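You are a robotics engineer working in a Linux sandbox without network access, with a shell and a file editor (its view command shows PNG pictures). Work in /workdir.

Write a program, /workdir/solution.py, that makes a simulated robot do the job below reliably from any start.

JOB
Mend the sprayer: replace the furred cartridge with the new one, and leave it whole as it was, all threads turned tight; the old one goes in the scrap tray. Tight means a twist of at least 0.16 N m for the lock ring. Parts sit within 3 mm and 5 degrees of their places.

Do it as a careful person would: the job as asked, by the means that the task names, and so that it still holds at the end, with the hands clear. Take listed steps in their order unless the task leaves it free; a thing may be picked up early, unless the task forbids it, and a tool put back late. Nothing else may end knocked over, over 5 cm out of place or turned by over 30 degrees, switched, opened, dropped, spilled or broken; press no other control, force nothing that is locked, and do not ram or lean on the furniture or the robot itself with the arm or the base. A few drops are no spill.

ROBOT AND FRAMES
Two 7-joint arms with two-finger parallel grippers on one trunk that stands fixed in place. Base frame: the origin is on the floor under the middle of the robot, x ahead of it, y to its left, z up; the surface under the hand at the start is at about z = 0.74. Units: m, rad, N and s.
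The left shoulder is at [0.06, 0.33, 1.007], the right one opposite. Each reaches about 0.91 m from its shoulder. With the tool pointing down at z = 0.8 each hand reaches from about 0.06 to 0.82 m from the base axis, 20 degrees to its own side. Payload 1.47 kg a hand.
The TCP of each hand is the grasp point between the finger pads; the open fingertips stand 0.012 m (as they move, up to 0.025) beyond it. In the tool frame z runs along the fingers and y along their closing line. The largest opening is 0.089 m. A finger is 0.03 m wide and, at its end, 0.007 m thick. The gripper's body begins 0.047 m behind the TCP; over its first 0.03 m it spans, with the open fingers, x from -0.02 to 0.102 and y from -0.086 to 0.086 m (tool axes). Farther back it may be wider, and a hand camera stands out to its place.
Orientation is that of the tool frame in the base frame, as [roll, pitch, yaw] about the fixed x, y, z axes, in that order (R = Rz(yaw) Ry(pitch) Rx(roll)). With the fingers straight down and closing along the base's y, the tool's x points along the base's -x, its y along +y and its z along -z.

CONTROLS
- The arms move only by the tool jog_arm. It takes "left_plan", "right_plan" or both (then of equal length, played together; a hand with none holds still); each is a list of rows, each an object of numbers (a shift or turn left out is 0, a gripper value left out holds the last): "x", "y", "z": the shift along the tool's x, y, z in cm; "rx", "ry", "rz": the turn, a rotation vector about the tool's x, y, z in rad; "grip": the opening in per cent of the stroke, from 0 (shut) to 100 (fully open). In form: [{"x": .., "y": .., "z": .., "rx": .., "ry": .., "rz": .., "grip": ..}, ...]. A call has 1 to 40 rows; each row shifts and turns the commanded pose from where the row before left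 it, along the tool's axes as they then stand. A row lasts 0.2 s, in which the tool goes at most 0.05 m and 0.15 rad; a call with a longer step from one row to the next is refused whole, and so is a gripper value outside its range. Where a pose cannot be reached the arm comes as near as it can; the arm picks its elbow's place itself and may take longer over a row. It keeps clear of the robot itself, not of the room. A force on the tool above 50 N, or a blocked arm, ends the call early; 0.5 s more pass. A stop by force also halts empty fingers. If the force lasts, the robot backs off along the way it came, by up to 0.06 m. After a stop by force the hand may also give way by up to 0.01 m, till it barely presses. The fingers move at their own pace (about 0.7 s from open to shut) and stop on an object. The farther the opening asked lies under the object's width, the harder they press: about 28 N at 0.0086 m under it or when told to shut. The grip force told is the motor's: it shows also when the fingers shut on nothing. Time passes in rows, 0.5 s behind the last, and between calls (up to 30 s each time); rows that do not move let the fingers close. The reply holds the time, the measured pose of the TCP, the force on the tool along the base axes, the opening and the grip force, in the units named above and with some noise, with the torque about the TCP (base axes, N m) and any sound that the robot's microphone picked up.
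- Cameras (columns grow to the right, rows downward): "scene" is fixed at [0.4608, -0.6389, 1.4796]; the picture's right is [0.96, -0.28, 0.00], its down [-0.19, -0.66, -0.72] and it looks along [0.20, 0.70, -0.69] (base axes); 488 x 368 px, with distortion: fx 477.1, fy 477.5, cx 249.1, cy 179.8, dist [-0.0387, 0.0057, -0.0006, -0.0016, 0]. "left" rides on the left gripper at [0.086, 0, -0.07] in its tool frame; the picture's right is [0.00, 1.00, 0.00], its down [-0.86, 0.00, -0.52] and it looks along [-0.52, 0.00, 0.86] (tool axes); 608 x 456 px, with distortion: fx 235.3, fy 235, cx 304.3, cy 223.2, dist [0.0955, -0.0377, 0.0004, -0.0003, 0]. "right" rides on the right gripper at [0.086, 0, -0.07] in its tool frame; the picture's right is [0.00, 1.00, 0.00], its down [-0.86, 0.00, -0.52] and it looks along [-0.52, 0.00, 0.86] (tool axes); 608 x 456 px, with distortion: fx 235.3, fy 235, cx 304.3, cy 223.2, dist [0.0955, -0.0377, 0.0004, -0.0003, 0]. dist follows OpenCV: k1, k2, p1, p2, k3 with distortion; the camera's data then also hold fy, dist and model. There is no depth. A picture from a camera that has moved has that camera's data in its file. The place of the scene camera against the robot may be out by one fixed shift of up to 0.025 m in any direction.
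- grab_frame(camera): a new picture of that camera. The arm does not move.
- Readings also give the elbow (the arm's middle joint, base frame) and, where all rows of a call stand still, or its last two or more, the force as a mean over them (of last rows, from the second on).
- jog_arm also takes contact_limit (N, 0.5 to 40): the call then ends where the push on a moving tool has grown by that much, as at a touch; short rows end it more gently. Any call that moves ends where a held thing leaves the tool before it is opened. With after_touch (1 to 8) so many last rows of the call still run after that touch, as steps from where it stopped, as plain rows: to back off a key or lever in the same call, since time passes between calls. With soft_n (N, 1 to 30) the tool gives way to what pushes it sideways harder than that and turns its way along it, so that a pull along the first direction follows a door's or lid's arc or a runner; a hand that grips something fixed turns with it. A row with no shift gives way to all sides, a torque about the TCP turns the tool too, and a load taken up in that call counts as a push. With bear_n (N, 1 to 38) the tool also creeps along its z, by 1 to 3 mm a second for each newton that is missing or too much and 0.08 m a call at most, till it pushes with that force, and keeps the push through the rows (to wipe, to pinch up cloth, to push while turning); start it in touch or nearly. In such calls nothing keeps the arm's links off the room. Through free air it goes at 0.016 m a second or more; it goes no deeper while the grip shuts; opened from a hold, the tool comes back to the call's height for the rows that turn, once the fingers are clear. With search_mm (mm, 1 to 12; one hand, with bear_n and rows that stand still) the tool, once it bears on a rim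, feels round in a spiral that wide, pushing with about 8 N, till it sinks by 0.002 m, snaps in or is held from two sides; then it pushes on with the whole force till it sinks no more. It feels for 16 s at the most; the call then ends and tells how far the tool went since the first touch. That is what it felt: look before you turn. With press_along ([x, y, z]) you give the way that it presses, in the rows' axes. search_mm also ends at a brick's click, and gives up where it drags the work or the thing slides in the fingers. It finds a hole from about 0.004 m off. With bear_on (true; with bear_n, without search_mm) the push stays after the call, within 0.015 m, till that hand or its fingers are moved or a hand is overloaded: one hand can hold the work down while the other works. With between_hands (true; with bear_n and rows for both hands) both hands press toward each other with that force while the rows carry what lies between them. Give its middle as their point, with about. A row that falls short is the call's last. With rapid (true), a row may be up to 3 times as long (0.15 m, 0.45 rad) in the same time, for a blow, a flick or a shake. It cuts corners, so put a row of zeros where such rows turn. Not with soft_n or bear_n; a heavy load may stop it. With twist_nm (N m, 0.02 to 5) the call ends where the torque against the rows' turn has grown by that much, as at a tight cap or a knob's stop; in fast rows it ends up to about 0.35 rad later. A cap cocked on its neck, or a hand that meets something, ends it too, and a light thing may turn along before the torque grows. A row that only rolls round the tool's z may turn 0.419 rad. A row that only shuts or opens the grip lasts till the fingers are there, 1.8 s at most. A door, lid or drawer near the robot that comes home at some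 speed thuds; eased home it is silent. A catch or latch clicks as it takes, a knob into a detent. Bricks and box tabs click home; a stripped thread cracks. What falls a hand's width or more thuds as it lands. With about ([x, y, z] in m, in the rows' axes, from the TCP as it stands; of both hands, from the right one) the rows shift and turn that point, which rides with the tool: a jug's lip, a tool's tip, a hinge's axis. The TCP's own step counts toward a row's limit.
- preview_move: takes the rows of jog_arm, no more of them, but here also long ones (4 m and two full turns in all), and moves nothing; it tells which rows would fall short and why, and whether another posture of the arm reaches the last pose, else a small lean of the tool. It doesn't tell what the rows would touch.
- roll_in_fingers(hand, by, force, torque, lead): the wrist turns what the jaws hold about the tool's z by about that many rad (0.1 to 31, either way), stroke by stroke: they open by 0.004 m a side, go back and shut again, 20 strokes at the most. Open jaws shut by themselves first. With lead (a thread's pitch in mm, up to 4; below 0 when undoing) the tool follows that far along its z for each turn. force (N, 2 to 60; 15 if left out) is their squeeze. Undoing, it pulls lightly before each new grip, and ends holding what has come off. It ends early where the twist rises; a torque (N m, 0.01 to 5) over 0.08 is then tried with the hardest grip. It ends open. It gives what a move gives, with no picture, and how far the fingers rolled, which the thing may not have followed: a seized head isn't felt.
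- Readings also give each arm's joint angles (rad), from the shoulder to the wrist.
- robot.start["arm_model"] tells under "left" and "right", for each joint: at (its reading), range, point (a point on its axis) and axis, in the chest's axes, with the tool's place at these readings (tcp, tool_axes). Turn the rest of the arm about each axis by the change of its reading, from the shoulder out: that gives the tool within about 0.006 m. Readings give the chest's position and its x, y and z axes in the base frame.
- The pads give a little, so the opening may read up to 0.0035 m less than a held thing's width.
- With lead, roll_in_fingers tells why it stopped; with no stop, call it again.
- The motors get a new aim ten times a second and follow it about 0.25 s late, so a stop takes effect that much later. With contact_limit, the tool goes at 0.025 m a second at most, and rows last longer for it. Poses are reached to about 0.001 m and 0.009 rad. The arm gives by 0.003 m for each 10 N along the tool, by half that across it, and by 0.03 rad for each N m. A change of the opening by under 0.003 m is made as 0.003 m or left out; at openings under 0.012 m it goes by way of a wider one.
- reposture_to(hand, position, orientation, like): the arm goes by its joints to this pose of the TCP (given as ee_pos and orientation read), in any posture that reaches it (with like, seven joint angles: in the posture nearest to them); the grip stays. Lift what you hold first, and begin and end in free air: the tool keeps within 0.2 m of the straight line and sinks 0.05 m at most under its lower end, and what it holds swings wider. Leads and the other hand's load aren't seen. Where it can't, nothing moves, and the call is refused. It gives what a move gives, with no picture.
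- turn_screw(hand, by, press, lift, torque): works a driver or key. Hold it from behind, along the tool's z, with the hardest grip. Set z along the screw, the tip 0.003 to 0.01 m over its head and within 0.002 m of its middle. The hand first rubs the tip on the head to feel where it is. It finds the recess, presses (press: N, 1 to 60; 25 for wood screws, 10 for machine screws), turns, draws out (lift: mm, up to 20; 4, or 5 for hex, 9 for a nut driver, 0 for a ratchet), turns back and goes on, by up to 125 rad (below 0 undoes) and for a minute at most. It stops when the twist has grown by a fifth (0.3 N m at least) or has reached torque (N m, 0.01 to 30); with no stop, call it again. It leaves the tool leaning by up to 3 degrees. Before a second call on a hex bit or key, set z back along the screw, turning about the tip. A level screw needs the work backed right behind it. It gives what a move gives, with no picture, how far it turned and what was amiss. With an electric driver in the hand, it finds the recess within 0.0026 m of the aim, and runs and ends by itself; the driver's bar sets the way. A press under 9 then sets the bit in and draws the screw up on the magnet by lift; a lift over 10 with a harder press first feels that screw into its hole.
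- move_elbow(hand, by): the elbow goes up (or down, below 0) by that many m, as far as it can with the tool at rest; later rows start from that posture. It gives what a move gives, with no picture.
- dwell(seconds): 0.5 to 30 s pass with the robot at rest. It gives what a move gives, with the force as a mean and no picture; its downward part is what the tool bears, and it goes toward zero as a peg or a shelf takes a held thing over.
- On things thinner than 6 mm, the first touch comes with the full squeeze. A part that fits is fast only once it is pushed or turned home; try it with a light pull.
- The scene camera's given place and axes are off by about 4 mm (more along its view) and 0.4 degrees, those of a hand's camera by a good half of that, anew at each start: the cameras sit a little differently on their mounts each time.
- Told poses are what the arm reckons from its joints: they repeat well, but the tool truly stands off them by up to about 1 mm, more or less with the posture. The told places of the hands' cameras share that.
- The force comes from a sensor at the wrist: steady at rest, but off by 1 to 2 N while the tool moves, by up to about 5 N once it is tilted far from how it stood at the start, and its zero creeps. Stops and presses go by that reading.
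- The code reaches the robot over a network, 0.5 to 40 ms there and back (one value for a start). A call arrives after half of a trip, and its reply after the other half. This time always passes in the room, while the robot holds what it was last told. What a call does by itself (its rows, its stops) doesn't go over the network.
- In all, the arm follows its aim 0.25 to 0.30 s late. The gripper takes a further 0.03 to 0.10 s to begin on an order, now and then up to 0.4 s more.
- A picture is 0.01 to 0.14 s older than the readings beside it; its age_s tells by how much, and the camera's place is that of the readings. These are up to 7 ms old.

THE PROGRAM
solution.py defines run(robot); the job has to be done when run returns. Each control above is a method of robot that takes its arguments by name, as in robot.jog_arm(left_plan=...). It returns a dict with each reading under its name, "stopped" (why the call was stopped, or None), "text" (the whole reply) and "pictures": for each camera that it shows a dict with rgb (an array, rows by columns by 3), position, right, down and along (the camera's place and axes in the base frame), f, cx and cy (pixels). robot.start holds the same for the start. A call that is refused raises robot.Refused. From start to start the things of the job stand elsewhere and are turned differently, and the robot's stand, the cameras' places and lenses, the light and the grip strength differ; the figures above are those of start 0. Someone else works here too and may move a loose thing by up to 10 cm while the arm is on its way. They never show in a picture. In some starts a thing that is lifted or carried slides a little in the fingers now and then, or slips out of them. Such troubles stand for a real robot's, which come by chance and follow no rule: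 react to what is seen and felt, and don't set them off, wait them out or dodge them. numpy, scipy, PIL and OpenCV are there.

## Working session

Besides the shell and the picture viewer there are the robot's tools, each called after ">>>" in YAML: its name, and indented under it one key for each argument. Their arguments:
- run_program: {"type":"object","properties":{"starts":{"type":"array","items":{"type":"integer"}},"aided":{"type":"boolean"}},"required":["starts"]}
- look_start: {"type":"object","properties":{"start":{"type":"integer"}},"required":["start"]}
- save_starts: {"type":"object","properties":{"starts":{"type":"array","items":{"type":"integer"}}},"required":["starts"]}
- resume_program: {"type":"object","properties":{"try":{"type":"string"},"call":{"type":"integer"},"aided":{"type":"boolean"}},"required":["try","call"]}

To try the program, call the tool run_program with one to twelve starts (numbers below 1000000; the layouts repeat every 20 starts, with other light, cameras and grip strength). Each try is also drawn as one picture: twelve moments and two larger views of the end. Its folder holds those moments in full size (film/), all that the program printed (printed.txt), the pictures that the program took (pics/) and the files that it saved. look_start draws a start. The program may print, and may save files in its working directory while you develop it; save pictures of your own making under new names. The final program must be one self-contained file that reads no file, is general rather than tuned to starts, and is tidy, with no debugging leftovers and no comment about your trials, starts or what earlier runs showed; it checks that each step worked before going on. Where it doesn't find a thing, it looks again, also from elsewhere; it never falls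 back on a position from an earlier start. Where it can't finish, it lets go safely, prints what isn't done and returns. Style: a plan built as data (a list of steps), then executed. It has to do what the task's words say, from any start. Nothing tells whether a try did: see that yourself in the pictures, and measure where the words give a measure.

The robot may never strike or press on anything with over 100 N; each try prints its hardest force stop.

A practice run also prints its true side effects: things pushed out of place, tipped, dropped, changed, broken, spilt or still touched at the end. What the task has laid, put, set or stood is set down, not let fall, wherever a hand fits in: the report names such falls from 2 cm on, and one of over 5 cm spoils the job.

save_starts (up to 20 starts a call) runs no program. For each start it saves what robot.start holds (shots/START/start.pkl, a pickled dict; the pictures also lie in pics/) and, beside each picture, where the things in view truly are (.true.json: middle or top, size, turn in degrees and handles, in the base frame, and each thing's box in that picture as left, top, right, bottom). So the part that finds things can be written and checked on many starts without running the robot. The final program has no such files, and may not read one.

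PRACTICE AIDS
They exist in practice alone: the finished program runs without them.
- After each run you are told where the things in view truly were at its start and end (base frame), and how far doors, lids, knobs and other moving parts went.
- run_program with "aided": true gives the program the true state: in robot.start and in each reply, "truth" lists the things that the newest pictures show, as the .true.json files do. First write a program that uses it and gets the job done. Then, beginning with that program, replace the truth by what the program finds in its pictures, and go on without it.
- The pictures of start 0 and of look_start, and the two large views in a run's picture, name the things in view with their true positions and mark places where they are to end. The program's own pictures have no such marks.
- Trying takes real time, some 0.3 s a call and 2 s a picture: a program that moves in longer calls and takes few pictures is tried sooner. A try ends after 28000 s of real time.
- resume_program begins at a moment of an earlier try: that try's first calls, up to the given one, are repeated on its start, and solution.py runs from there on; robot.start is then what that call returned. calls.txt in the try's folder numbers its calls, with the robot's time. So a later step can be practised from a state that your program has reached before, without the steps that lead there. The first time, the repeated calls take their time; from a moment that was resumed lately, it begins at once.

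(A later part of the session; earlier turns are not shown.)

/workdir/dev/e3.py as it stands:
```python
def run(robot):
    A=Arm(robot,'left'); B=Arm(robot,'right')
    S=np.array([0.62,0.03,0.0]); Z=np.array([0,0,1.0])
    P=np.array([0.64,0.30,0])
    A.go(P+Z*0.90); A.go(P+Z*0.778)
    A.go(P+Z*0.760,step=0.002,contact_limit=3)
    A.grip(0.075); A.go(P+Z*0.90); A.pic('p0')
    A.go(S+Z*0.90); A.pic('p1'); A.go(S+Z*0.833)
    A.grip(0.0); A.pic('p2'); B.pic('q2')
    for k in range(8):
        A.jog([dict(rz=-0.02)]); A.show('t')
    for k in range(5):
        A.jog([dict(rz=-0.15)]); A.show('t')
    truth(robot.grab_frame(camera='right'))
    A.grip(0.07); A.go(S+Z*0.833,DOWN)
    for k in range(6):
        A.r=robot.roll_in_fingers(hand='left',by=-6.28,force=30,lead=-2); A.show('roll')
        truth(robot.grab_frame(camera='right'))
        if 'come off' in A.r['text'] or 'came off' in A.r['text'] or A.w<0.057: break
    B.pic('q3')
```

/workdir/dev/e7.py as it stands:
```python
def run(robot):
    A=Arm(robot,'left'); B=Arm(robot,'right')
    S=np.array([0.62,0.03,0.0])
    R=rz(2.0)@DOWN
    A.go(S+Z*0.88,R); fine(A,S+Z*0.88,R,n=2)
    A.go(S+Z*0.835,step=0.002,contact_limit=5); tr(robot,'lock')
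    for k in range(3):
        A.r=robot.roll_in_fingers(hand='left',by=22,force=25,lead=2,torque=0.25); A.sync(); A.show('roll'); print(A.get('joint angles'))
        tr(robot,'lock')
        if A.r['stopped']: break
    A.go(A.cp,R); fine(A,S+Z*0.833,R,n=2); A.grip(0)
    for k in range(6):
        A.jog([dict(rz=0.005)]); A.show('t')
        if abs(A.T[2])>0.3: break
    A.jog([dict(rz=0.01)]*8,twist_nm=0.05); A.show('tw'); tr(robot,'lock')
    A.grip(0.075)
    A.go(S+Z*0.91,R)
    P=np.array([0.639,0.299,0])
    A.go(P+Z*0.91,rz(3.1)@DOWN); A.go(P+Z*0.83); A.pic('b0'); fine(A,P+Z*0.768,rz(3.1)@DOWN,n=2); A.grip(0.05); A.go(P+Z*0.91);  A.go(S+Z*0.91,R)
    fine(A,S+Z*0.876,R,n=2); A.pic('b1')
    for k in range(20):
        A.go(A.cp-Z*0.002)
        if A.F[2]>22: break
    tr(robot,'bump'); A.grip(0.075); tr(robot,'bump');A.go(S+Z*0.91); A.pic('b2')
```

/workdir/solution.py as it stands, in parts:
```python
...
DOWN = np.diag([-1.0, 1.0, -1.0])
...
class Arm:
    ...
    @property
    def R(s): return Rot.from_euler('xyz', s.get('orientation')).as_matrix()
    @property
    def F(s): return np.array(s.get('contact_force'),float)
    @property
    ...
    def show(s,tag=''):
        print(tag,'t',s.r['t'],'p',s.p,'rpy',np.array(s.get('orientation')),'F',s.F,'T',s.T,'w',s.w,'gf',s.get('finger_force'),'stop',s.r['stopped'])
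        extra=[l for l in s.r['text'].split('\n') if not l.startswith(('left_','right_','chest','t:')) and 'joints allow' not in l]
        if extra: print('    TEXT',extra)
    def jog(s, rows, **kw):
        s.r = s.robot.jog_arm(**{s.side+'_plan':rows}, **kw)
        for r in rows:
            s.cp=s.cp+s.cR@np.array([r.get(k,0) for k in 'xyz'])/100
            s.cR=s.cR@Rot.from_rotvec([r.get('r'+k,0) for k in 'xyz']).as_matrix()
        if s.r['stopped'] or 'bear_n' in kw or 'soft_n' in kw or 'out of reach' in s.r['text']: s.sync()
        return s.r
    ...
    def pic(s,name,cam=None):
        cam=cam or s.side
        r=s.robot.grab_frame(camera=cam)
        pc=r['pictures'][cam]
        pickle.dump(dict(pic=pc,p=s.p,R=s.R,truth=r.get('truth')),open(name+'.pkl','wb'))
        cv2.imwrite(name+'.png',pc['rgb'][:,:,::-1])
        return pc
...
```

```bash
cd /workdir; df -h . | tail -1; python3 - <<'E'
import pickle,numpy as np
for s in range(0,20,2):
    d=pickle.load(open(f'/workdir/shots/{s}/start.pkl','rb'))
    print(s,d['left_ee_pos'],d['left_orientation'][2],d['left_joint angles'][6],d['right_ee_pos'],d['right_orientation'][2],d['right_joint angles'][6],d['chest position'],d['pictures']['left']['f'],d['pictures']['left']['rgb'].shape,d['left_width'])
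E
cat > dev/aided.py <<'E'
import numpy as np, pickle, cv2
from scipy.spatial.transform import Rotation as Rot
np.set_printoptions(precision=4, suppress=True, linewidth=200)
UP=np.array([0,0,1.0]); DOWN=np.diag([-1.0,1.0,-1.0])
def turn(v): return Rot.from_rotvec(v).as_matrix()
def rotvec(R): return Rot.from_matrix(R).as_rotvec()
def wrap(a): return (a+np.pi)%(2*np.pi)-np.pi
def at(p,z): return np.array([p[0],p[1],z])
LOG=[]
class Hand:
    def __init__(s,robot,side,state):
        s.robot,s.side,s.state=robot,side,state
        m=robot.start['arm_model'][side]
        s.shoulder=np.array(robot.start['chest position'])+np.array(m['point'][0])
        s.sign=-np.sign(np.dot(m['axis'][6],m['tool_axes'][2]))
        s.stroke=s.width; s.sync()
    def get(s,k): return s.state['r'][s.side+'_'+k]
    p=property(lambda s:np.array(s.get('ee_pos'),float))
    R=property(lambda s:Rot.from_euler('xyz',s.get('orientation')).as_matrix())
    F=property(lambda s:np.array(s.get('contact_force'),float))
    width=property(lambda s:s.get('width'))
    def sync(s): s.cp,s.cR=s.p,s.R
    def az(s,p): return np.arctan2(p[1]-s.shoulder[1],p[0]-s.shoulder[0])
    def stance(s,p,tilt=0,spin=0): return turn(UP*(s.az(p)+np.pi+spin))@turn([0,tilt,0])@DOWN
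    def stretch(s,p,tilt):
        d=np.hypot(*(p[:2]-s.shoulder[:2]))-0.247*np.sin(tilt)-0.076*np.cos(tilt)
        h=p[2]+0.247*np.cos(tilt)-0.076*np.sin(tilt)-s.shoulder[2]
        return np.hypot(d,h)
    def note(s,tag):
        r=s.state['r']
        extra=[l for l in r['text'].split('\n') if not l.startswith(('left_','right_','chest','t:')) and 'joints allow' not in l and 'as much as was asked' not in l]
        print(s.side[0],tag,'t',r['t'],'p',s.p,'F',s.F,'w',s.width,'gf',s.get('finger_force'),'j7',s.get('joint angles')[6],extra or '')
    def jog(s,rows,**kw):
        s.state['r']=r=s.robot.jog_arm(**{s.side+'_plan':rows},**kw); return r
    def move(s,p,R=None,step=0.035,**kw):
        p=np.array(p,float); R=s.cR if R is None else R
        p0,R0=s.cp,s.cR
        head=lambda M:np.arctan2(M[1,1],M[0,1])
        d=wrap(head(R)-head(R0))
        j=s.get('joint angles')[6]
        d=min((d+k*2*np.pi for k in(-1,0,1)),key=lambda d:abs(j+s.sign*(d-s.az(p)+s.az(p0))))
        rest=rotvec(R0.T@turn(-UP*d)@R)
        n=int(max(1,np.ceil(np.linalg.norm(p-p0)/step),np.ceil((abs(d)+np.linalg.norm(rest))/0.14)))
        P=[(p0+(p-p0)*t,turn(UP*d*t)@R0@turn(rest*t)) for t in np.linspace(0,1,n+1)]
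        rows=[dict(zip(('x','y','z','rx','ry','rz'),map(float,[*(Ra.T@(b-a)*100),*rotvec(Ra.T@Rb)]))) for (a,Ra),(b,Rb) in zip(P,P[1:])]
        for i in range(0,n,40):
            r=s.jog(rows[i:i+40],**kw)
            if r['stopped'] or 'out of reach' in r['text']: break
        s.cp,s.cR=p,R
        e,a=s.p-p,rotvec(s.R@R.T)
        if r['stopped'] or 'out of reach' in r['text']:
            s.note('STOP '+str(p)); s.sync()
        elif 'contact_limit' not in kw:
            s.cp=p+e*(1 if np.linalg.norm(e)>0.002 else 0.3); s.cR=turn(a*(1 if np.linalg.norm(a)>0.012 else 0.2))@R
            if 'heard' in r['text']: s.note('heard')
        return r
    def settle(s,p,R=None):
        R=s.cR if R is None else R
        for k in range(3):
            s.move(p,R)
            if np.linalg.norm(s.p-p)<0.0007: break
    def grip(s,w):
        s.jog([dict(grip=float(np.clip(w/s.stroke*100,0,100)))])
    def pic(s,tag,name=None,cam=None):
        r=s.robot.grab_frame(camera=cam or s.side); s.state['r']=r
        pc=r['pictures'][cam or s.side]
        T={t['name']:t for t in r.get('truth') or []}
        f='d%03d.png'%len(LOG); cv2.imwrite(f,pc['rgb'][:,:,::-1])
        LOG.append(dict(tag=tag,name=name,side=s.side,file=f,cam={k:v for k,v in pc.items() if k!='rgb'},p=s.p,R=s.R,w=s.width,truth=T,t=r['t']))
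        pickle.dump(LOG,open('log.pkl','wb'))
        K=s.state['known']
        for n,t in T.items():
            c=np.array(t.get('centre',t.get('top')))
            if n in K and n!=name and np.linalg.norm(c-K[n][0])>0.004: print('   MOVED',n,K[n][0],c,t.get('tilt'),'t',r['t'],'hand',s.p)
            K[n]=(c,t.get('tilt'))
        if name in T and tag.startswith('held'):
            print('   ',tag,name,'t',r['t'],'in hand',s.R.T@(np.array(T[name]['centre'])-s.p)*1000,'tilt',T[name]['tilt'],'w',s.width,s.get('finger_force'))
        return T
PARTS={'rubber bumper':dict(d=.059,h=.024,seat=.828,hold=.024,close=.051),'lock ring':dict(d=.056,h=.037,seat=.808,hold=.025,close=0),
 'spray rose':dict(d=.041,h=.02,seat=.830,hold=.026,close=0),'swirl ring':dict(d=.034,h=.021,seat=.818,hold=.027,close=0),
 'furred cartridge':dict(d=.018,h=.04,seat=.798,hold=.048,close=0),'new cartridge':dict(d=.018,h=.04,seat=.798,hold=.048,close=0)}
class Lost(Exception): pass
def run(robot):
    try: job(robot)
    except Lost as e: print('LOST',e)
def job(robot):
    st=dict(r=robot.start,known={}); K=st['known']
    for t in robot.start['truth']: K[t['name']]=(np.array(t.get('centre',t.get('top'))),t.get('tilt'))
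    L,Rh=Hand(robot,'left',st),Hand(robot,'right',st)
    S=K['rubber bumper'][0].copy(); SAFE=0.905
    def rest(h):
        p=at(h.shoulder+[0.3,0.08*np.sign(h.shoulder[1]),0],1.0)
        if h.p[2]<0.9: h.move(at(h.cp,SAFE))
        h.move(p,h.stance(p))
    for h in (L,Rh):
        p=at(h.shoulder+[0.38,-0.2*np.sign(h.shoulder[1]),0],1.04)
        h.move(p,h.stance(p,0.45)); h.pic('survey'); rest(h)
    def tilt_for(h,pts):
        for t in np.arange(0,0.8,0.1):
            if all(h.stretch(p,t)<0.634 for p in pts): return t
        return 9
    W=L if tilt_for(L,[at(S,SAFE)])==0 else Rh
    print('work',W.side,L.stretch(at(S,SAFE),0),Rh.stretch(at(S,SAFE),0))
    cur=[W]
    def use(h):
        if cur[0] is not h: rest(cur[0]); cur[0]=h
    def over(h,p,R):
        if h.cp[2]<SAFE-0.002: h.move(at(h.cp,SAFE),step=0.02)
        return h.move(at(p,SAFE),R)
    def two(h,name,c,R,tag):
        out=-R[:2,0]/np.linalg.norm(R[:2,0]); z=c[2]+PARTS[name]['h']/2+0.045
        over(h,c[:2]+0.07*out,R); h.move(at(c[:2]+0.07*out,max(z,0.84))); h.pic(tag+'A',name)
        if np.linalg.norm(K[name][0]-c)>0.004: return False
        h.move(at(c,max(z,0.84))); h.move(at(c,z-0.01)); h.pic(tag+'B',name)
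        return np.linalg.norm(K[name][0]-c)<0.004
    def pick(h,name,tilt,first=False):
        P=PARTS[name]
        for k in range(3):
            c=K[name][0] if name in K else at(S,P['seat']+P['h']/2)
            h.pic('x') if name not in K else None
            K.setdefault(name,(c,0))
            R=h.stance(c,tilt); h.grip(min(P['d']+0.03,1))
            if not two(h,name,c,R,'stack' if first else 'loose'): continue
            if (K[name][1] or 0)>10: raise Lost(name+' lies '+str(K[name]))
            c=K[name][0]; g=at(c,c[2]-P['h']/2+P['hold']+0.002*(tilt>0))
            h.settle(g,R); h.pic('between',name)
            if np.linalg.norm(K[name][0]-c)>0.003: continue
            if name=='lock ring' and first:
                for k in range(3):
                    st['r']=robot.roll_in_fingers(hand=h.side,by=-25,force=30,lead=-2); h.sync(); h.note('unscrew')
                    if 'come off' in (st['r']['stopped'] or ''): break
            else: h.grip(P['close'])
            h.pic('held0',name)
            return R
        raise Lost('pick')
    def carry(h,name,p,R):
        r=h.move(at(h.cp,SAFE),step=0.015); h.pic('held1',name)
        if not r['stopped']: r=h.move(at(p,SAFE),R,step=0.025); h.pic('held2',name)
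        if r['stopped']:
            robot.dwell(seconds=2); h.pic('dropped',name); h.pic('dropped',name,'scene'); print('   DROP',name,K[name]); return False
        return True
    def put(h,name,p,z,R,stack=False):
        P=PARTS[name]
        if not carry(h,name,p,R): return False
        top=z+P['hold']+(0.02 if not stack else {'lock ring':0.045,'new cartridge':0.028,'swirl ring':0.026,'spray rose':0.015,'rubber bumper':0.028}[name])
        r=h.move(at(p,top),R); T=h.pic('held3',name)
        if r['stopped']: print('   DROP',name,K[name]); return False
        if stack:
            h.settle(at(h.p[:2]+p[:2]-K[name][0][:2],top),R) if np.linalg.norm(p[:2]-K[name][0][:2])>0.0012 else h.settle(at(p,top),R)
        h.move(at(h.cp,z+P['hold']-0.004+(0.004 if name=='lock ring' and stack else 0)),step=0.002,contact_limit=4 if not stack else 6); h.note('down %s %.1f'%(name,(h.p[2]-z-P['hold'])*1000))
        h.pic('held4',name)
        if name=='lock ring' and stack:
            st['r']=robot.roll_in_fingers(hand=h.side,by=25,force=25,lead=2,torque=0.25); h.sync(); h.note('screw')
        h.grip(min(P['d']+0.025,1)); h.sync(); h.move(at(h.cp,z+P['h']+0.04)); h.move(h.cp,R); h.pic('after',name)
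        return True
    # calibration views
    R=W.stance(S); over(W,S,R); W.pic('cal','rubber bumper')
    for sp in (-2.4,-0.8,0.8,2.4,0):
        W.move(at(S,0.875),W.stance(S,0,sp)); W.pic('cal','rubber bumper')
    names=['rubber bumper','lock ring','spray rose','swirl ring']
    if W is L and 'white parts tray' in K:
        t=[t for e in LOG for n,t in e['truth'].items() if n=='white parts tray'][-1]
        M=turn(UP*np.radians(t['yaw']))
        cand=[np.array(t['centre'])+M@[a,b,0] for a in(-.08,0,.08) for b in(-.07,0,.07)]; z0=0.744
    else:
        cand=[np.array([S[0]-a,S[1]-b,0]) for a in (0.13,0.21) for b in (0.08,0,0.16)]; z0=0.74
    cand=[c for c in cand if np.linalg.norm(c[:2]-K['new cartridge'][0][:2])>0.075 and W.stretch(at(c,SAFE),0)<0.63]
    cand.sort(key=lambda c:np.linalg.norm(c[:2]-S[:2]))
    for name,c in zip(names,cand):
        pick(W,name,0,True)
        if not put(W,name,c,z0,W.stance(c)): print('left where it fell')
    def best(pts):
        return min(((tilt_for(h,pts)+(0 if h is W else 0.15),h) for h in (L,Rh)),key=lambda a:a[0])[1]
    D=K['scrap tray'][0]
    pts=[at(S,SAFE),at(D,SAFE)]; h=best(pts); t=tilt_for(h,pts); use(h); print('scrap',h.side,t)
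    pick(h,'furred cartridge',t,True); D=K['scrap tray'][0]; put(h,'furred cartridge',D,0.744,h.stance(D,t))
    for name in ['new cartridge']+names[::-1]:
        for k in range(3):
            pts=[at(S,SAFE),at(K[name][0],SAFE)]; h=best(pts) if name!='lock ring' else W; t=tilt_for(h,pts); use(h)
            if name=='new cartridge':
                R=h.stance(S,t); over(h,S,R); h.move(at(S,0.87)); h.pic('bore')
            pick(h,name,t)
            if put(h,name,S,PARTS[name]['seat'],h.stance(S,t),True): break
        print('   placed',name,K[name])
    use(W); R=W.stance(S); W.grip(0.047); W.settle(at(S,0.882),R)
    W.jog([dict(z=0)]*14,bear_n=24,soft_n=2); W.note('press'); W.sync(); W.move(at(W.cp,0.89)); W.grip(0.08); W.settle(at(S,0.89),R); W.pic('end','rubber bumper'); print(K['rubber bumper'])
    rest(W)
E
cp dev/aided.py solution.py
```

```text
/dev/vda        252G  1.6G   80G   2% /
0 [0.4586, 0.2253, 1.026] -3.141 -2.615 [0.3663, -0.1384, 1.0918] -3.14 -2.433 [-0.0001, 0.0002, 1.007] 235.3 (456, 608, 3) 0.0887
2 [0.3688, 0.2803, 1.1146] 3.142 -2.34 [0.3849, -0.0726, 1.1104] -3.141 -2.475 [-0.0001, 0.0002, 1.007] 235.3 (456, 608, 3) 0.0888
4 [0.3991, 0.2349, 1.0533] -3.14 -2.419 [0.389, -0.046, 1.0951] 3.141 -2.438 [0.0, -0.0001, 1.0071] 235.3 (456, 608, 3) 0.0889
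6 [0.4328, 0.1648, 1.0721] -3.138 -2.669 [0.3682, -0.1338, 1.1278] 3.142 -2.424 [-0.0001, -0.0, 1.0069] 235.3 (456, 608, 3) 0.0887
8 [0.4618, 0.2312, 1.0706] -3.137 -2.691 [0.4347, -0.1597, 1.0643] -3.141 -2.44 [0.0, 0.0, 1.007] 235.3 (456, 608, 3) 0.0888
10 [0.3774, 0.2677, 1.1268] -3.141 -2.431 [0.4539, -0.0901, 1.0485] -3.141 -2.599 [-0.0001, 0.0001, 1.007] 235.3 (456, 608, 3) 0.0887
12 [0.4474, 0.2692, 1.0644] 3.142 -2.674 [0.435, -0.158, 1.0432] 3.142 -2.457 [0.0001, -0.0002, 1.0071] 235.3 (456, 608, 3) 0.0888
14 [0.3526, 0.1698, 1.1272] 3.141 -2.492 [0.4145, -0.2057, 1.0376] -3.14 -2.412 [-0.0002, 0.0001, 1.007] 235.3 (456, 608, 3) 0.0888
16 [0.3912, 0.2489, 1.0703] -3.14 -2.351 [0.3836, -0.0776, 1.1161] 3.142 -2.47 [0.0002, -0.0, 1.007] 235.3 (456, 608, 3) 0.0888
18 [0.381, 0.2629, 1.0747] -3.14 -2.496 [0.3786, -0.1019, 1.0833] -3.141 -2.447 [-0.0001, 0.0001, 1.007] 235.3 (456, 608, 3) 0.0887
```

>>> run_program:
  starts: [7,2]
  aided: true

```text
start 7: the program crashed; ended at 5 s after 2 calls; force stops 0; side effects: none; picture: runs/011_start7/film.png
truly, at the start (base frame, m): new cartridge middle [0.613, 0.191, 0.764], turned -114.0 degrees; spray rose middle [0.67, -0.02, 0.84], turned -90.0 degrees; lock ring middle [0.67, -0.02, 0.827], turned -90.0 degrees; rubber bumper middle [0.67, -0.02, 0.84], turned -90.0 degrees; spray scrap top [0.69, -0.26, 0.744], turned -90.0 degrees; scrap tray middle [0.69, -0.26, 0.755], turned -90.0 degrees
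truly, at the end (base frame, m): new cartridge middle [0.613, 0.191, 0.764], turned -114.0 degrees; spray rose middle [0.67, -0.02, 0.84], turned -90.0 degrees; lock ring middle [0.67, -0.02, 0.827], turned -90.0 degrees; rubber bumper middle [0.67, -0.02, 0.84], turned -90.0 degrees; spray scrap top [0.69, -0.26, 0.744], turned -90.0 degrees; scrap tray middle [0.69, -0.26, 0.755], turned -90.0 degrees; white parts tray middle [0.704, 0.238, 0.746], turned -114.0 degrees
Traceback (most recent call last):
  File "solution.py", line 84, in run
    try: job(robot)
         ~~~^^^^^^^
  File "solution.py", line 97, in job
    h.move(p,h.stance(p,0.45)); h.pic('survey'); rest(h)
                                ~~~~~^^^^^^^^^^
  File "solution.py", line 69, in pic
    LOG.append(dict(tag=tag,name=name,side=s.side,file=f,cam={k:v for k,v in pc.items() if k!='rgb'},p=s.p,R=s.R,w=s.width,truth=T,t=r['t']))
                                                                                                       ^^^
  File "solution.py", line 18, in <lambda>
    p=property(lambda s:np.array(s.get('ee_pos'),float))
                                 ~~~~~^^^^^^^^^^
  File "solution.py", line 17, in get
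    def get(s,k): return s.state['r'][s.side+'_'+k]
                         ~~~~~~~~~~~~^^^^^^^^^^^^^^
KeyError: 'left_ee_pos'

start 2: the program crashed; ended at 5 s after 2 calls; force stops 0; side effects: none; picture: runs/011_start2/film.png
truly, at the start (base frame, m): new cartridge middle [0.516, 0.374, 0.764], turned -81.0 degrees; spray rose middle [0.57, 0.18, 0.84], turned -90.0 degrees; lock ring middle [0.57, 0.18, 0.827], turned -90.0 degrees; rubber bumper middle [0.57, 0.18, 0.84], turned -90.0 degrees; spray scrap top [0.59, -0.06, 0.744], turned -90.0 degrees; scrap tray middle [0.59, -0.06, 0.755], turned -90.0 degrees
truly, at the end (base frame, m): new cartridge middle [0.516, 0.374, 0.764], turned -81.0 degrees; spray rose middle [0.57, 0.18, 0.84], turned -90.0 degrees; lock ring middle [0.57, 0.18, 0.827], turned -90.0 degrees; rubber bumper middle [0.57, 0.18, 0.84], turned -90.0 degrees; spray scrap top [0.59, -0.06, 0.744], turned -90.0 degrees; scrap tray middle [0.59, -0.06, 0.755], turned -90.0 degrees
Traceback (most recent call last):
  File "solution.py", line 84, in run
    try: job(robot)
         ~~~^^^^^^^
  File "solution.py", line 97, in job
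    h.move(p,h.stance(p,0.45)); h.pic('survey'); rest(h)
                                ~~~~~^^^^^^^^^^
  File "solution.py", line 69, in pic
    LOG.append(dict(tag=tag,name=name,side=s.side,file=f,cam={k:v for k,v in pc.items() if k!='rgb'},p=s.p,R=s.R,w=s.width,truth=T,t=r['t']))
                                                                                                       ^^^
  File "solution.py", line 18, in <lambda>
    p=property(lambda s:np.array(s.get('ee_pos'),float))
                                 ~~~~~^^^^^^^^^^
  File "solution.py", line 17, in get
    def get(s,k): return s.state['r'][s.side+'_'+k]
                         ~~~~~~~~~~~~^^^^^^^^^^^^^^
KeyError: 'left_ee_pos'
```

```bash
cd /workdir; sed -i "s/r=s.robot.grab_frame(camera=cam or s.side); s.state\['r'\]=r/r=s.robot.grab_frame(camera=cam or s.side); r.setdefault('t',s.state['r']['t'])/" dev/aided.py; cp dev/aided.py solution.py
```

```text
(no output)
```

>>> run_program:
  starts: [7,2]
  aided: true

```text
start 7: the program ran to its end; ended at 558 s after 299 calls; force stops 0; side effects: none; picture: runs/012_start7/film.png
truly, at the start (base frame, m): new cartridge middle [0.613, 0.191, 0.764], turned -114.0 degrees; spray rose middle [0.67, -0.02, 0.84], turned -90.0 degrees; lock ring middle [0.67, -0.02, 0.827], turned -90.0 degrees; rubber bumper middle [0.67, -0.02, 0.84], turned -90.0 degrees; spray scrap top [0.69, -0.26, 0.744], turned -90.0 degrees; scrap tray middle [0.69, -0.26, 0.755], turned -90.0 degrees
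truly, at the end (base frame, m): new cartridge middle [0.828, -0.03, 0.749], turned -180.0 degrees; swirl ring middle [0.593, 0.007, 0.75], turned -142.0 degrees; lock ring middle [0.673, -0.031, 0.827], turned -23.0 degrees; rubber bumper middle [0.678, -0.045, 0.844], turned -78.0 degrees; furred cartridge middle [0.67, -0.02, 0.818], turned -88.0 degrees; spray scrap top [0.69, -0.26, 0.744], turned -90.0 degrees; scrap tray middle [0.69, -0.26, 0.755], turned -90.0 degrees
9
    held2 spray rose t 419.2 in hand [ 0.0452  1.108  15.5042] tilt 0 w 0.0403 28.2
    held3 spray rose t 420.1 in hand [ 0.043   1.104  16.6042] tilt 0 w 0.0403 28.5
r down spray rose -1.2 t 424.3 p [ 0.6708 -0.0195  0.8548] F [-0.6  0.   2.6] w 0.0403 gf 27.7 j7 0.056 
    held4 spray rose t 424.3 in hand [ 0.8158  1.0742 15.7959] tilt 1 w 0.0403 27.7
   placed spray rose (array([ 0.672, -0.02 ,  0.839]), 0)
    held0 lock ring t 437.2 in hand [-0.1384  1.0864  6.4039] tilt 0 w 0.0553 28.3
    held1 lock ring t 439.8 in hand [-0.3293  1.0284  5.9037] tilt 0 w 0.0553 27.6
    held2 lock ring t 442.2 in hand [0.0392 1.0489 5.5963] tilt 0 w 0.0553 28.1
    held3 lock ring t 443.8 in hand [0.038  1.2722 5.4955] tilt 0 w 0.0553 28.0
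r STOP [ 0.6692 -0.0188  0.833 ] t 450.5 p [ 0.6705 -0.0192  0.8403] F [1.2 0.5 0.6] w 0.0553 gf 27.7 j7 0.056 
r down lock ring 7.3 t 450.5 p [ 0.6705 -0.0192  0.8403] F [1.2 0.5 0.6] w 0.0553 gf 27.7 j7 0.056 
    held4 lock ring t 450.5 in hand [0.0844 0.9748 6.2946] tilt 1 w 0.0553 27.7
r screw t 514.8 p [ 0.6684 -0.0178  0.8423] F [ 0.2  0.3 -0.1] w 0.0696 gf 0.0 j7 2.834 ['fingers rolled: 18.675', 'strokes: 7']
   placed lock ring (array([ 0.672, -0.02 ,  0.834]), 6)
    held0 rubber bumper t 531.6 in hand [-0.4015  1.4124 12.7986] tilt 0 w 0.0511 1.5
    held1 rubber bumper t 534.3 in hand [-0.1461  1.7249 19.5973] tilt 1 w 0.0508 1.0
    held2 rubber bumper t 536.1 in hand [-0.1897  1.6062 28.6929] tilt 0 w 0.0514 0.8
    held3 rubber bumper t 536.9 in hand [ 0.2468  3.8515 26.2077] tilt 19 w 0.0514 2.6
r STOP [ 0.6694 -0.0178  0.848 ] t 541.0 p [ 0.6703 -0.0174  0.8793] F [ 0.9 -1.2  2.1] w 0.0511 gf 0.9 j7 0.056 
r down rubber bumper 27.3 t 541.0 p [ 0.6703 -0.0174  0.8793] F [ 0.9 -1.2  2.1] w 0.0511 gf 0.9 j7 0.056 
    held4 rubber bumper t 541.0 in hand [ 0.6168  6.2887 24.4052] tilt 21 w 0.0511 0.9
   placed rubber bumper (array([ 0.675, -0.024,  0.856]), 21)
r press t 551.1 p [ 0.6684 -0.0217  0.8639] F [-3.  -1.5 17.4] w 0.0514 gf 15.6 j7 0.086 
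r STOP [ 0.6684 -0.0217  0.89  ] t 552.1 p [ 0.6656 -0.0212  0.8752] F [ 0.3  0.3 -0.1] w 0.0473 gf 0.1 j7 0.073 ['stopped in row 1 (right hand): the held thing left the tool; the commanded pose is now the measured one']
   MOVED spray rose [ 0.676 -0.019  0.84 ] [ 0.675 -0.036  0.832] 52 t 554.1 hand [ 0.6698 -0.0204  0.8898]
   MOVED lock ring [ 0.671 -0.02   0.833] [ 0.673 -0.031  0.827] 33 t 554.1 hand [ 0.6698 -0.0204  0.8898]
(array([ 0.678, -0.045,  0.844]), 50)

start 2: the program ran to its end; ended at 544 s after 332 calls; force stops 0; side effects: none; picture: runs/012_start2/film.png
truly, at the start (base frame, m): new cartridge middle [0.516, 0.374, 0.764], turned -81.0 degrees; spray rose middle [0.57, 0.18, 0.84], turned -90.0 degrees; lock ring middle [0.57, 0.18, 0.827], turned -90.0 degrees; rubber bumper middle [0.57, 0.18, 0.84], turned -90.0 degrees; spray scrap top [0.59, -0.06, 0.744], turned -90.0 degrees; scrap tray middle [0.59, -0.06, 0.755], turned -90.0 degrees
truly, at the end (base frame, m): spray rose middle [0.57, 0.18, 0.84], turned -88.0 degrees; lock ring middle [0.57, 0.18, 0.827], turned 40.0 degrees; rubber bumper middle [0.65, 0.477, 0.756], turned 46.0 degrees; furred cartridge middle [0.59, -0.061, 0.764], turned -110.0 degrees; spray scrap top [0.59, -0.06, 0.744], turned -90.0 degrees; white parts tray middle [0.568, 0.486, 0.746], turned -82.0 degrees
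ilt 0 w 0.0559 28.2
    held1 lock ring t 404.4 in hand [0.9979 0.8346 5.6007] tilt 0 w 0.0559 27.9
    held2 lock ring t 406.8 in hand [0.558  0.568  5.8014] tilt 0 w 0.0559 27.9
    held3 lock ring t 407.7 in hand [0.5926 1.386  5.6016] tilt 0 w 0.0559 28.0
l STOP [0.5699 0.1801 0.833 ] t 415.2 p [0.5698 0.1811 0.8375] F [-0.5  0.9  0. ] w 0.0559 gf 28.3 j7 -0.3 
l down lock ring 4.5 t 415.2 p [0.5698 0.1811 0.8375] F [-0.5  0.9  0. ] w 0.0559 gf 28.3 j7 -0.3 
    held4 lock ring t 415.2 in hand [0.5222 0.9801 5.5015] tilt 0 w 0.0559 28.3
l screw t 485.7 p [0.5709 0.1806 0.8333] F [-0.1  0.5 -0.5] w 0.0701 gf 0.1 j7 -0.117 ['fingers rolled: 15.621', 'strokes: 8', 'stopped: the twist at the wrist rose to the torque asked for']
   placed lock ring (array([0.57 , 0.18 , 0.827]), 0)
   MOVED white parts tray [0.569 0.463 0.746] [0.568 0.473 0.746] 0 t 497.9 hand [0.6523 0.3924 0.7746]
    held0 rubber bumper t 497.9 in hand [-0.675   1.1616 18.6066] tilt 0 w 0.0523 3.6
l STOP [0.6492 0.3941 0.905 ] t 499.0 p [0.6489 0.3944 0.7958] F [ 0.3  0.2 -0.7] w 0.0516 gf 1.7 j7 -0.096 ['stopped in row 3 (left hand): the held thing left the tool; the commanded pose is now the measured one']
    held1 rubber bumper t 499.0 in hand [ 0.0555  0.3989 23.8002] tilt 1 w 0.0516 1.7
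   DROP rubber bumper (array([0.649, 0.393, 0.756]), 0)
   MOVED white parts tray [0.567 0.473 0.746] [0.569 0.486 0.746] 0 t 511.6 hand [0.6487 0.3933 0.7688]
    held0 rubber bumper t 511.6 in hand [-0.6243 -0.7607 12.8005] tilt 0 w 0.0521 2.6
    held1 rubber bumper t 514.2 in hand [-1.612   0.0543 28.1   ] tilt 7 w 0.0521 3.0
l heard t 516.9 p [0.5692 0.1807 0.9045] F [ 0.4  0.1 -0.5] w 0.0509 gf 0.0 j7 0.0 ['heard: thud']
    held2 rubber bumper t 516.9 in hand [  -5.5875 -306.8443  148.9628] tilt 180 w 0.0509 0.0
    held3 rubber bumper t 517.8 in hand [  -8.4805 -307.4978  124.8159] tilt 180 w 0.0509 0.1
l down rubber bumper -4.6 t 525.6 p [ 0.4897 -0.1179  0.8474] F [ 0.3  0.3 -0.3] w 0.0509 gf 0.0 j7 0.559 
    held4 rubber bumper t 525.6 in hand [ -11.8291 -615.8515   92.429 ] tilt 180 w 0.0509 0.0
   placed rubber bumper (array([0.65 , 0.477, 0.756]), 180)
l press t 537.5 p [0.5726 0.1802 0.8519] F [-0.3  0.6 22.9] w 0.048 gf 15.9 j7 -0.005 
l STOP [0.5726 0.1802 0.89  ] t 538.8 p [0.5673 0.182  0.8735] F [ 0.3  0.4 -0.4] w 0.0468 gf 0.0 j7 -0.01 ['stopped in row 2 (left hand): the held thing left the tool; the commanded pose is now the measured one']
(array([0.65 , 0.477, 0.756]), 180)
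```

```bash
cd /workdir; cut -c1-210 runs/012_start7/printed.txt | head -50
```

```text
work right 0.6439484481265526 0.625428880048196
    held0 rubber bumper t 45.9 in hand [-0.0426  1.5263 12.5888] tilt 0 w 0.0588 27.0
r heard t 47.3 p [ 0.6699 -0.02    0.9043] F [-0.1  0.1 -0.8] w 0.0588 gf 27.1 j7 -0.07 ['heard: pop']
    held1 rubber bumper t 47.3 in hand [ 0.5633  1.3707 12.3006] tilt 1 w 0.0588 27.1
    held2 rubber bumper t 49.1 in hand [-0.2286  0.9975 12.5017] tilt 0 w 0.0588 27.8
    held3 rubber bumper t 50.7 in hand [ 0.8496  1.4935 12.1974] tilt 0 w 0.0588 27.4
r STOP [ 0.5399 -0.0201  0.76  ] t 53.7 p [ 0.5399 -0.0202  0.7645] F [-0.3  0.   0.3] w 0.0588 gf 26.9 j7 -0.105 
r down rubber bumper 0.5 t 53.7 p [ 0.5399 -0.0202  0.7645] F [-0.3  0.   0.3] w 0.0588 gf 26.9 j7 -0.105 
    held4 rubber bumper t 53.7 in hand [ 0.5143  1.2765 12.4982] tilt 0 w 0.0588 26.9
r unscrew t 131.6 p [ 0.6693 -0.0191  0.8412] F [-0.2  0.4 -0.4] w 0.07 gf 0.1 j7 -2.777 ['fingers rolled: -15.533', 'strokes: 6']
r unscrew t 197.5 p [ 0.6691 -0.0198  0.8446] F [ 0.1  0.4 -0.2] w 0.0696 gf 0.1 j7 -1.122 ['fingers rolled: -7.697', 'strokes: 7']
r unscrew t 261.1 p [ 0.6687 -0.0196  0.8476] F [0.1 0.8 0. ] w 0.0693 gf 0.1 j7 -1.129 ['fingers rolled: -6.336', 'strokes: 8']
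    held0 lock ring t 261.1 in hand [-1.0182  1.2345 15.5772] tilt 0 w 0.0693 0.1
    held1 lock ring t 262.5 in hand [-2.4433  1.67   73.0599] tilt 0 w 0.0693 0.0
    held2 lock ring t 265.1 in hand [151.844  -16.3661  73.4262] tilt 0 w 0.0693 0.1
    held3 lock ring t 266.5 in hand [151.3492 -15.6201 -46.8752] tilt 0 w 0.0693 0.0
r down lock ring -3.7 t 269.8 p [ 0.5405 -0.1008  0.7613] F [ 0.1  0.4 -0.3] w 0.0693 gf 0.1 j7 0.054 
    held4 lock ring t 269.8 in hand [151.7366 -16.6924 -70.6735] tilt 0 w 0.0693 0.1
    held0 spray rose t 283.9 in hand [ 0.1043  1.8918 15.9931] tilt 0 w 0.0486 27.8
   MOVED lock ring [ 0.67  -0.02   0.832] [ 0.672 -0.021  0.879] 2 t 285.4 hand [ 0.6695 -0.0204  0.9048]
    held1 spray rose t 285.4 in hand [ 1.3879  0.2889 64.8031] tilt 0 w 0.0483 26.8
   MOVED lock ring [ 0.672 -0.021  0.879] [ 0.542 -0.181  0.878] 2 t 288.0 hand [ 0.5394 -0.1802  0.9048]
    held2 spray rose t 288.0 in hand [ 173.4218 -113.5758   64.8617] tilt 0 w 0.0483 26.9
   MOVED lock ring [ 0.542 -0.181  0.878] [ 0.543 -0.18   0.759] 0 t 289.4 hand [ 0.5407 -0.1799  0.7855]
    held3 spray rose t 289.4 in hand [ 171.9667 -113.9326  -54.4351] tilt 0 w 0.0483 27.3
r STOP [ 0.5402 -0.18    0.762 ] t 290.6 p [ 0.5408 -0.1799  0.7851] F [ 0.1  0.5 -0.2] w 0.0483 gf 26.7 j7 0.028 
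r down spray rose 19.1 t 290.6 p [ 0.5408 -0.1799  0.7851] F [ 0.1  0.5 -0.2] w 0.0483 gf 26.7 j7 0.028 
    held4 spray rose t 290.6 in hand [ 171.8704 -113.854   -55.0626] tilt 0 w 0.0483 26.7
    held0 swirl ring t 303.3 in hand [-0.0495  0.7667 16.4997] tilt 1 w 0.0403 27.6
   MOVED spray rose [ 0.671 -0.021  0.84 ] [ 0.671 -0.022  0.899] 1 t 304.7 hand [ 0.6708 -0.0204  0.9045]
    held1 swirl ring t 304.7 in hand [-0.834   0.2034 75.5017] tilt 0 w 0.0403 27.8
   MOVED spray rose [ 0.671 -0.022  0.899] [ 0.462 -0.021  0.899] 1 t 307.9 hand [ 0.4608 -0.0192  0.9051]
   MOVED spray rose [ 0.462 -0.021  0.899] [ 0.461 -0.021  0.781] 1 t 310.1 hand [ 0.4602 -0.0197  0.7867]
r STOP [ 0.4601 -0.0199  0.763 ] t 313.4 p [ 0.4607 -0.02    0.7633] F [0.  0.5 0. ] w 0.0403 gf 28.0 j7 0.119 
r down swirl ring -3.7 t 313.4 p [ 0.4607 -0.02    0.7633] F [0.  0.5 0. ] w 0.0403 gf 28.0 j7 0.119 
   MOVED spray rose [ 0.461 -0.021  0.781] [ 0.462 -0.021  0.758] 1 t 313.4 hand [ 0.4607 -0.02    0.7633]
   MOVED spray rose [ 0.462 -0.021  0.758] [ 0.462 -0.022  0.75 ] 0 t 316.3 hand [ 0.4602 -0.0206  0.801 ]
scrap right 0.0
    held0 furred cartridge t 329.0 in hand [ 0.527   0.4074 28.1037] tilt 0 w 0.0339 27.8
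   MOVED swirl ring [ 0.67  -0.021  0.829] [ 0.671 -0.021  0.888] 0 t 330.4 hand [ 0.6699 -0.0199  0.9054]
    held1 furred cartridge t 330.4 in hand [ 0.0605 -0.8958 87.4001] tilt 0 w 0.0339 27.3
   MOVED swirl ring [ 0.671 -0.021  0.888] [ 0.69  -0.262  0.888] 0 t 333.0 hand [ 0.6899 -0.26    0.9056]
    held2 furred cartridge t 333.0 in hand [   6.9639 -241.6712   87.7344] tilt 0 w 0.0339 28.2
   MOVED swirl ring [ 0.69  -0.262  0.888] [ 0.691 -0.261  0.794] 0 t 334.2 hand [ 0.6905 -0.2603  0.8115]
r down furred cartridge -4.3 t 337.2 p [ 0.69   -0.2601  0.7877] F [-0.2  0.4 -0.4] w 0.0339 gf 28.1 j7 0.012 
   MOVED swirl ring [ 0.691 -0.261  0.794] [ 0.691 -0.262  0.77 ] 0 t 337.2 hand [ 0.69   -0.2601  0.7877]
   MOVED swirl ring [ 0.691 -0.262  0.77 ] [ 0.691 -0.261  0.754] 0 t 340.1 hand [ 0.6903 -0.2602  0.8242]
    held0 new cartridge t 360.0 in hand [-2.844  -1.2393 29.3652] tilt 0 w 0.0175 28.0
    held1 new cartridge t 362.2 in hand [-2.8865 -0.4251 28.8563] tilt 0 w 0.0175 27.7
    held2 new cartridge t 364.7 in hand [-2.6024 -0.7135 29.8886] tilt 0 w 0.0175 27.7
```

```bash
cd /workdir; grep -v STOP runs/012_start2/printed.txt | cut -c1-150 | sed 's/  */ /g' | head -62; cat > dev/sheet.py <<'E'
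import sys,pickle,cv2,numpy as np
# sheet.py run idx... 
def sheet(run,idx,out='/workdir/pics/v.png',cols=6,crop=(174,50,434,400),sc=1.2):
    L=pickle.load(open(run+'/log.pkl','rb')); T=[]
    for i in idx:
        im=cv2.imread(run+'/'+L[i]['file'])
        if crop and im.shape[1]==608: im=im[crop[1]:crop[3],crop[0]:crop[2]]
        elif crop: im=cv2.resize(im,(crop[2]-crop[0],crop[3]-crop[1]))
        im=cv2.resize(im,None,fx=sc,fy=sc,interpolation=cv2.INTER_CUBIC)
        cv2.putText(im,'%d %s %s'%(i,L[i]['tag'],L[i]['name']),(3,14),0,0.5,(0,255,255),1); T.append(im)
    while len(T)%cols: T.append(T[0]*0)
    cv2.imwrite(out,np.vstack([np.hstack(T[k:k+cols]) for k in range(0,len(T),cols)]))
if __name__=='__main__': sheet(sys.argv[1],[int(a) for a in sys.argv[2:]])
E
python3 - <<'E'
import pickle,sys
sys.path.insert(0,'dev'); from sheet import sheet
L=pickle.load(open('runs/012_start2/log.pkl','rb'))
idx=[i for i,e in enumerate(L) if e['tag'] in('looseA','looseB','bore') ][:11]+[3,4,5]+[i for i,e in enumerate(L) if e['tag']=='held1'][-4:]
sheet('runs/012_start2',idx)
E
```

```text
work left 0.47826402759494363 0.6612714706727277
 held0 rubber bumper t 44.7 in hand [ 0.1598 0.8841 12.2005] tilt 0 w 0.0588 22.1
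l heard t 46.1 p [0.57 0.1797 0.9051] F [-0.4 -0.2 -0.5] w 0.0588 gf 22.3 j7 -0.108 ['heard: pop']
 held1 rubber bumper t 46.1 in hand [ 0.1988 0.664 12.1004] tilt 0 w 0.0588 22.3
 held2 rubber bumper t 48.9 in hand [-0.4306 1.006 12.2956] tilt 0 w 0.0588 22.0
 held3 rubber bumper t 50.3 in hand [ 0.4953 0.8051 12.0982] tilt 0 w 0.0588 22.3
l down rubber bumper 0.0 t 53.5 p [0.649 0.3953 0.768 ] F [0. 0.2 0.2] w 0.0588 gf 21.9 j7 -0.278 
 held4 rubber bumper t 53.5 in hand [-0.1401 1.3115 11.9979] tilt 0 w 0.0588 21.9
l unscrew t 132.7 p [0.5712 0.1806 0.8411] F [-0.4 0. 0.1] w 0.0696 gf 0.1 j7 3.06 ['fingers rolled: -15.882', 'strokes: 6']
l unscrew t 204.3 p [0.5706 0.1808 0.8437] F [-0.5 0.5 -0.3] w 0.0696 gf 0.2 j7 -0.258 ['fingers rolled: -5.917', 'strokes: 7']
l unscrew t 213.7 p [0.5703 0.1813 0.8498] F [-0.4 0.3 -1.3] w 0.0552 gf 28.0 j7 3.063 ['fingers rolled: -3.665', 'strokes: 2', 'stopped: it has come
 held0 lock ring t 213.7 in hand [ 1.3821 -0.0946 11.7941] tilt 2 w 0.0552 28.0
 held1 lock ring t 215.2 in hand [ 1.0849 -0.9834 12.4119] tilt 2 w 0.0552 27.6
 held2 lock ring t 220.0 in hand [-0.3494 1.0735 11.8977] tilt 1 w 0.0552 27.7
 held3 lock ring t 222.3 in hand [-0.2557 0.4121 11.6011] tilt 1 w 0.0552 27.9
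l down lock ring 5.7 t 224.9 p [0.5004 0.4513 0.7747] F [-0.2 0.3 -0.1] w 0.0547 gf 27.9 j7 -0.372 
 held4 lock ring t 224.9 in hand [-0.7625 1.0998 11.7025] tilt 0 w 0.0547 27.9
 held0 spray rose t 238.3 in hand [ 0.5454 1.1926 16.2994] tilt 0 w 0.0403 27.8
 held1 spray rose t 239.8 in hand [ 0.3215 0.3299 16.0987] tilt 0 w 0.0403 27.5
 held2 spray rose t 242.8 in hand [ 0.0547 0.6343 16.7037] tilt 0 w 0.0403 27.4
 held3 spray rose t 244.3 in hand [ 0.1634 1.2614 16.4022] tilt 0 w 0.0403 28.3
l down spray rose 0.5 t 247.2 p [0.5692 0.4632 0.7705] F [-0.1 0.1 0. ] w 0.0403 gf 28.3 j7 -0.41 
 held4 spray rose t 247.2 in hand [-0.4973 1.084 16.5017] tilt 0 w 0.0403 28.3
 held0 swirl ring t 260.4 in hand [-0.5318 1.1737 15.7048] tilt 0 w 0.0331 27.6
 held1 swirl ring t 262.0 in hand [-0.7294 0.5015 16.1036] tilt 0 w 0.0331 28.4
 held2 swirl ring t 265.3 in hand [-0.6017 0.8046 15.5987] tilt 1 w 0.0331 28.3
 held3 swirl ring t 266.7 in hand [-0.9633 1.0566 16.2002] tilt 1 w 0.0331 28.2
l down swirl ring -0.1 t 270.0 p [0.6377 0.4739 0.7709] F [-0.2 0.4 0.3] w 0.0331 gf 28.1 j7 -0.384 
 held4 swirl ring t 270.0 in hand [-0.9617 0.6453 15.8987] tilt 1 w 0.0331 28.1
scrap left 0.0
 held0 furred cartridge t 283.1 in hand [ 0.3789 1.2785 27.7941] tilt 1 w 0.018 27.9
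 held1 furred cartridge t 284.6 in hand [ 0.4705 0.5616 27.7997] tilt 1 w 0.018 27.6
 held2 furred cartridge t 287.2 in hand [ 0.1143 0.1466 28.3003] tilt 1 w 0.018 27.8
 held3 furred cartridge t 288.6 in hand [ 0.2373 0.3054 28.0002] tilt 1 w 0.018 28.0
l down furred cartridge -0.2 t 292.2 p [ 0.5903 -0.0606 0.7918] F [-0.4 0. 0.3] w 0.018 gf 27.9 j7 -0.215 
 held4 furred cartridge t 292.2 in hand [ 0.0513 0.4835 27.8002] tilt 1 w 0.018 27.9
 held0 new cartridge t 309.0 in hand [-0.0246 0.7507 27.7988] tilt 0 w 0.018 27.7
 held1 new cartridge t 311.2 in hand [ 0.2948 0.5801 27.1998] tilt 0 w 0.018 28.0
 held2 new cartridge t 313.7 in hand [ 0.5385 0.9672 28.2054] tilt 0 w 0.018 27.6
 held3 new cartridge t 314.5 in hand [ 0.4294 1.31 28.5063] tilt 0 w 0.018 28.1
l down new cartridge 17.4 t 317.8 p [0.5699 0.1802 0.8634] F [-0.5 0.5 -0.4] w 0.018 gf 28.0 j7 -0.262 
 held4 new cartridge t 317.8 in hand [ 0.3327 1.0489 27.4044] tilt 0 w 0.018 28.0
 placed new cartridge (array([0.57 , 0.18 , 0.818]), 0)
 held0 swirl ring t 330.0 in hand [-0.1269 1.1828 15.6011] tilt 0 w 0.0331 27.8
 held1 swirl ring t 332.5 in hand [ 0.5489 0.9386 15.4983] tilt 0 w 0.0331 27.5
 held2 swirl ring t 335.7 in hand [ 1.0373 1.1061 15.3961] tilt 0 w 0.0331 28.1
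 held3 swirl ring t 336.8 in hand [ 0.1571 0.9168 15.6986] tilt 0 w 0.0331 28.2
l down swirl ring -0.5 t 342.4 p [0.5705 0.18 0.8445] F [-0.1 0.6 0.2] w 0.0331 gf 27.8 j7 -0.258 
 held4 swirl ring t 342.4 in hand [ 0.761 0.8748 15.497 ] tilt 0 w 0.0331 27.8
 placed swirl ring (array([0.571, 0.179, 0.829]), 0)
 held0 spray rose t 356.0 in hand [ 0.4565 1.4651 16.2076] tilt 0 w 0.0403 27.9
 held1 spray rose t 358.7 in hand [ 0.5743 0.8858 15.9052] tilt 0 w 0.0403 28.3
 held2 spray rose t 361.7 in hand [ 0.3398 1.8913 16.4097] tilt 0 w 0.0403 27.5
 held3 spray rose t 362.6 in hand [ 0.571 0.9379 16.7013] tilt 0 w 0.0403 27.6
l down spray rose 0.0 t 366.4 p [0.5703 0.1805 0.856 ] F [0. 0.4 0.1] w 0.0403 gf 28.1 j7 -0.244 
 held4 spray rose t 366.4 in hand [ 0.2055 1.4657 16.0047] tilt 0 w 0.0403 28.1
 placed spray rose (array([0.571, 0.179, 0.84 ]), 0)
 held0 lock ring t 379.2 in hand [0.5152 0.3426 5.4016] tilt 0 w 0.0547 28.4
 held1 lock ring t 381.0 in hand [-6.1371 14.3591 86.2341] tilt 0 w 0.0 21.7
 DROP lock ring (array([0.498, 0.434, 0.762]), 0)
 held0 lock ring t 401.7 in hand [0.9748 1.0327 5.3003] tilt 0 w 0.0559 28.2
 held1 lock ring t 404.4 in hand [0.9979 0.8346 5.6007] tilt 0 w 0.0559 27.9
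```

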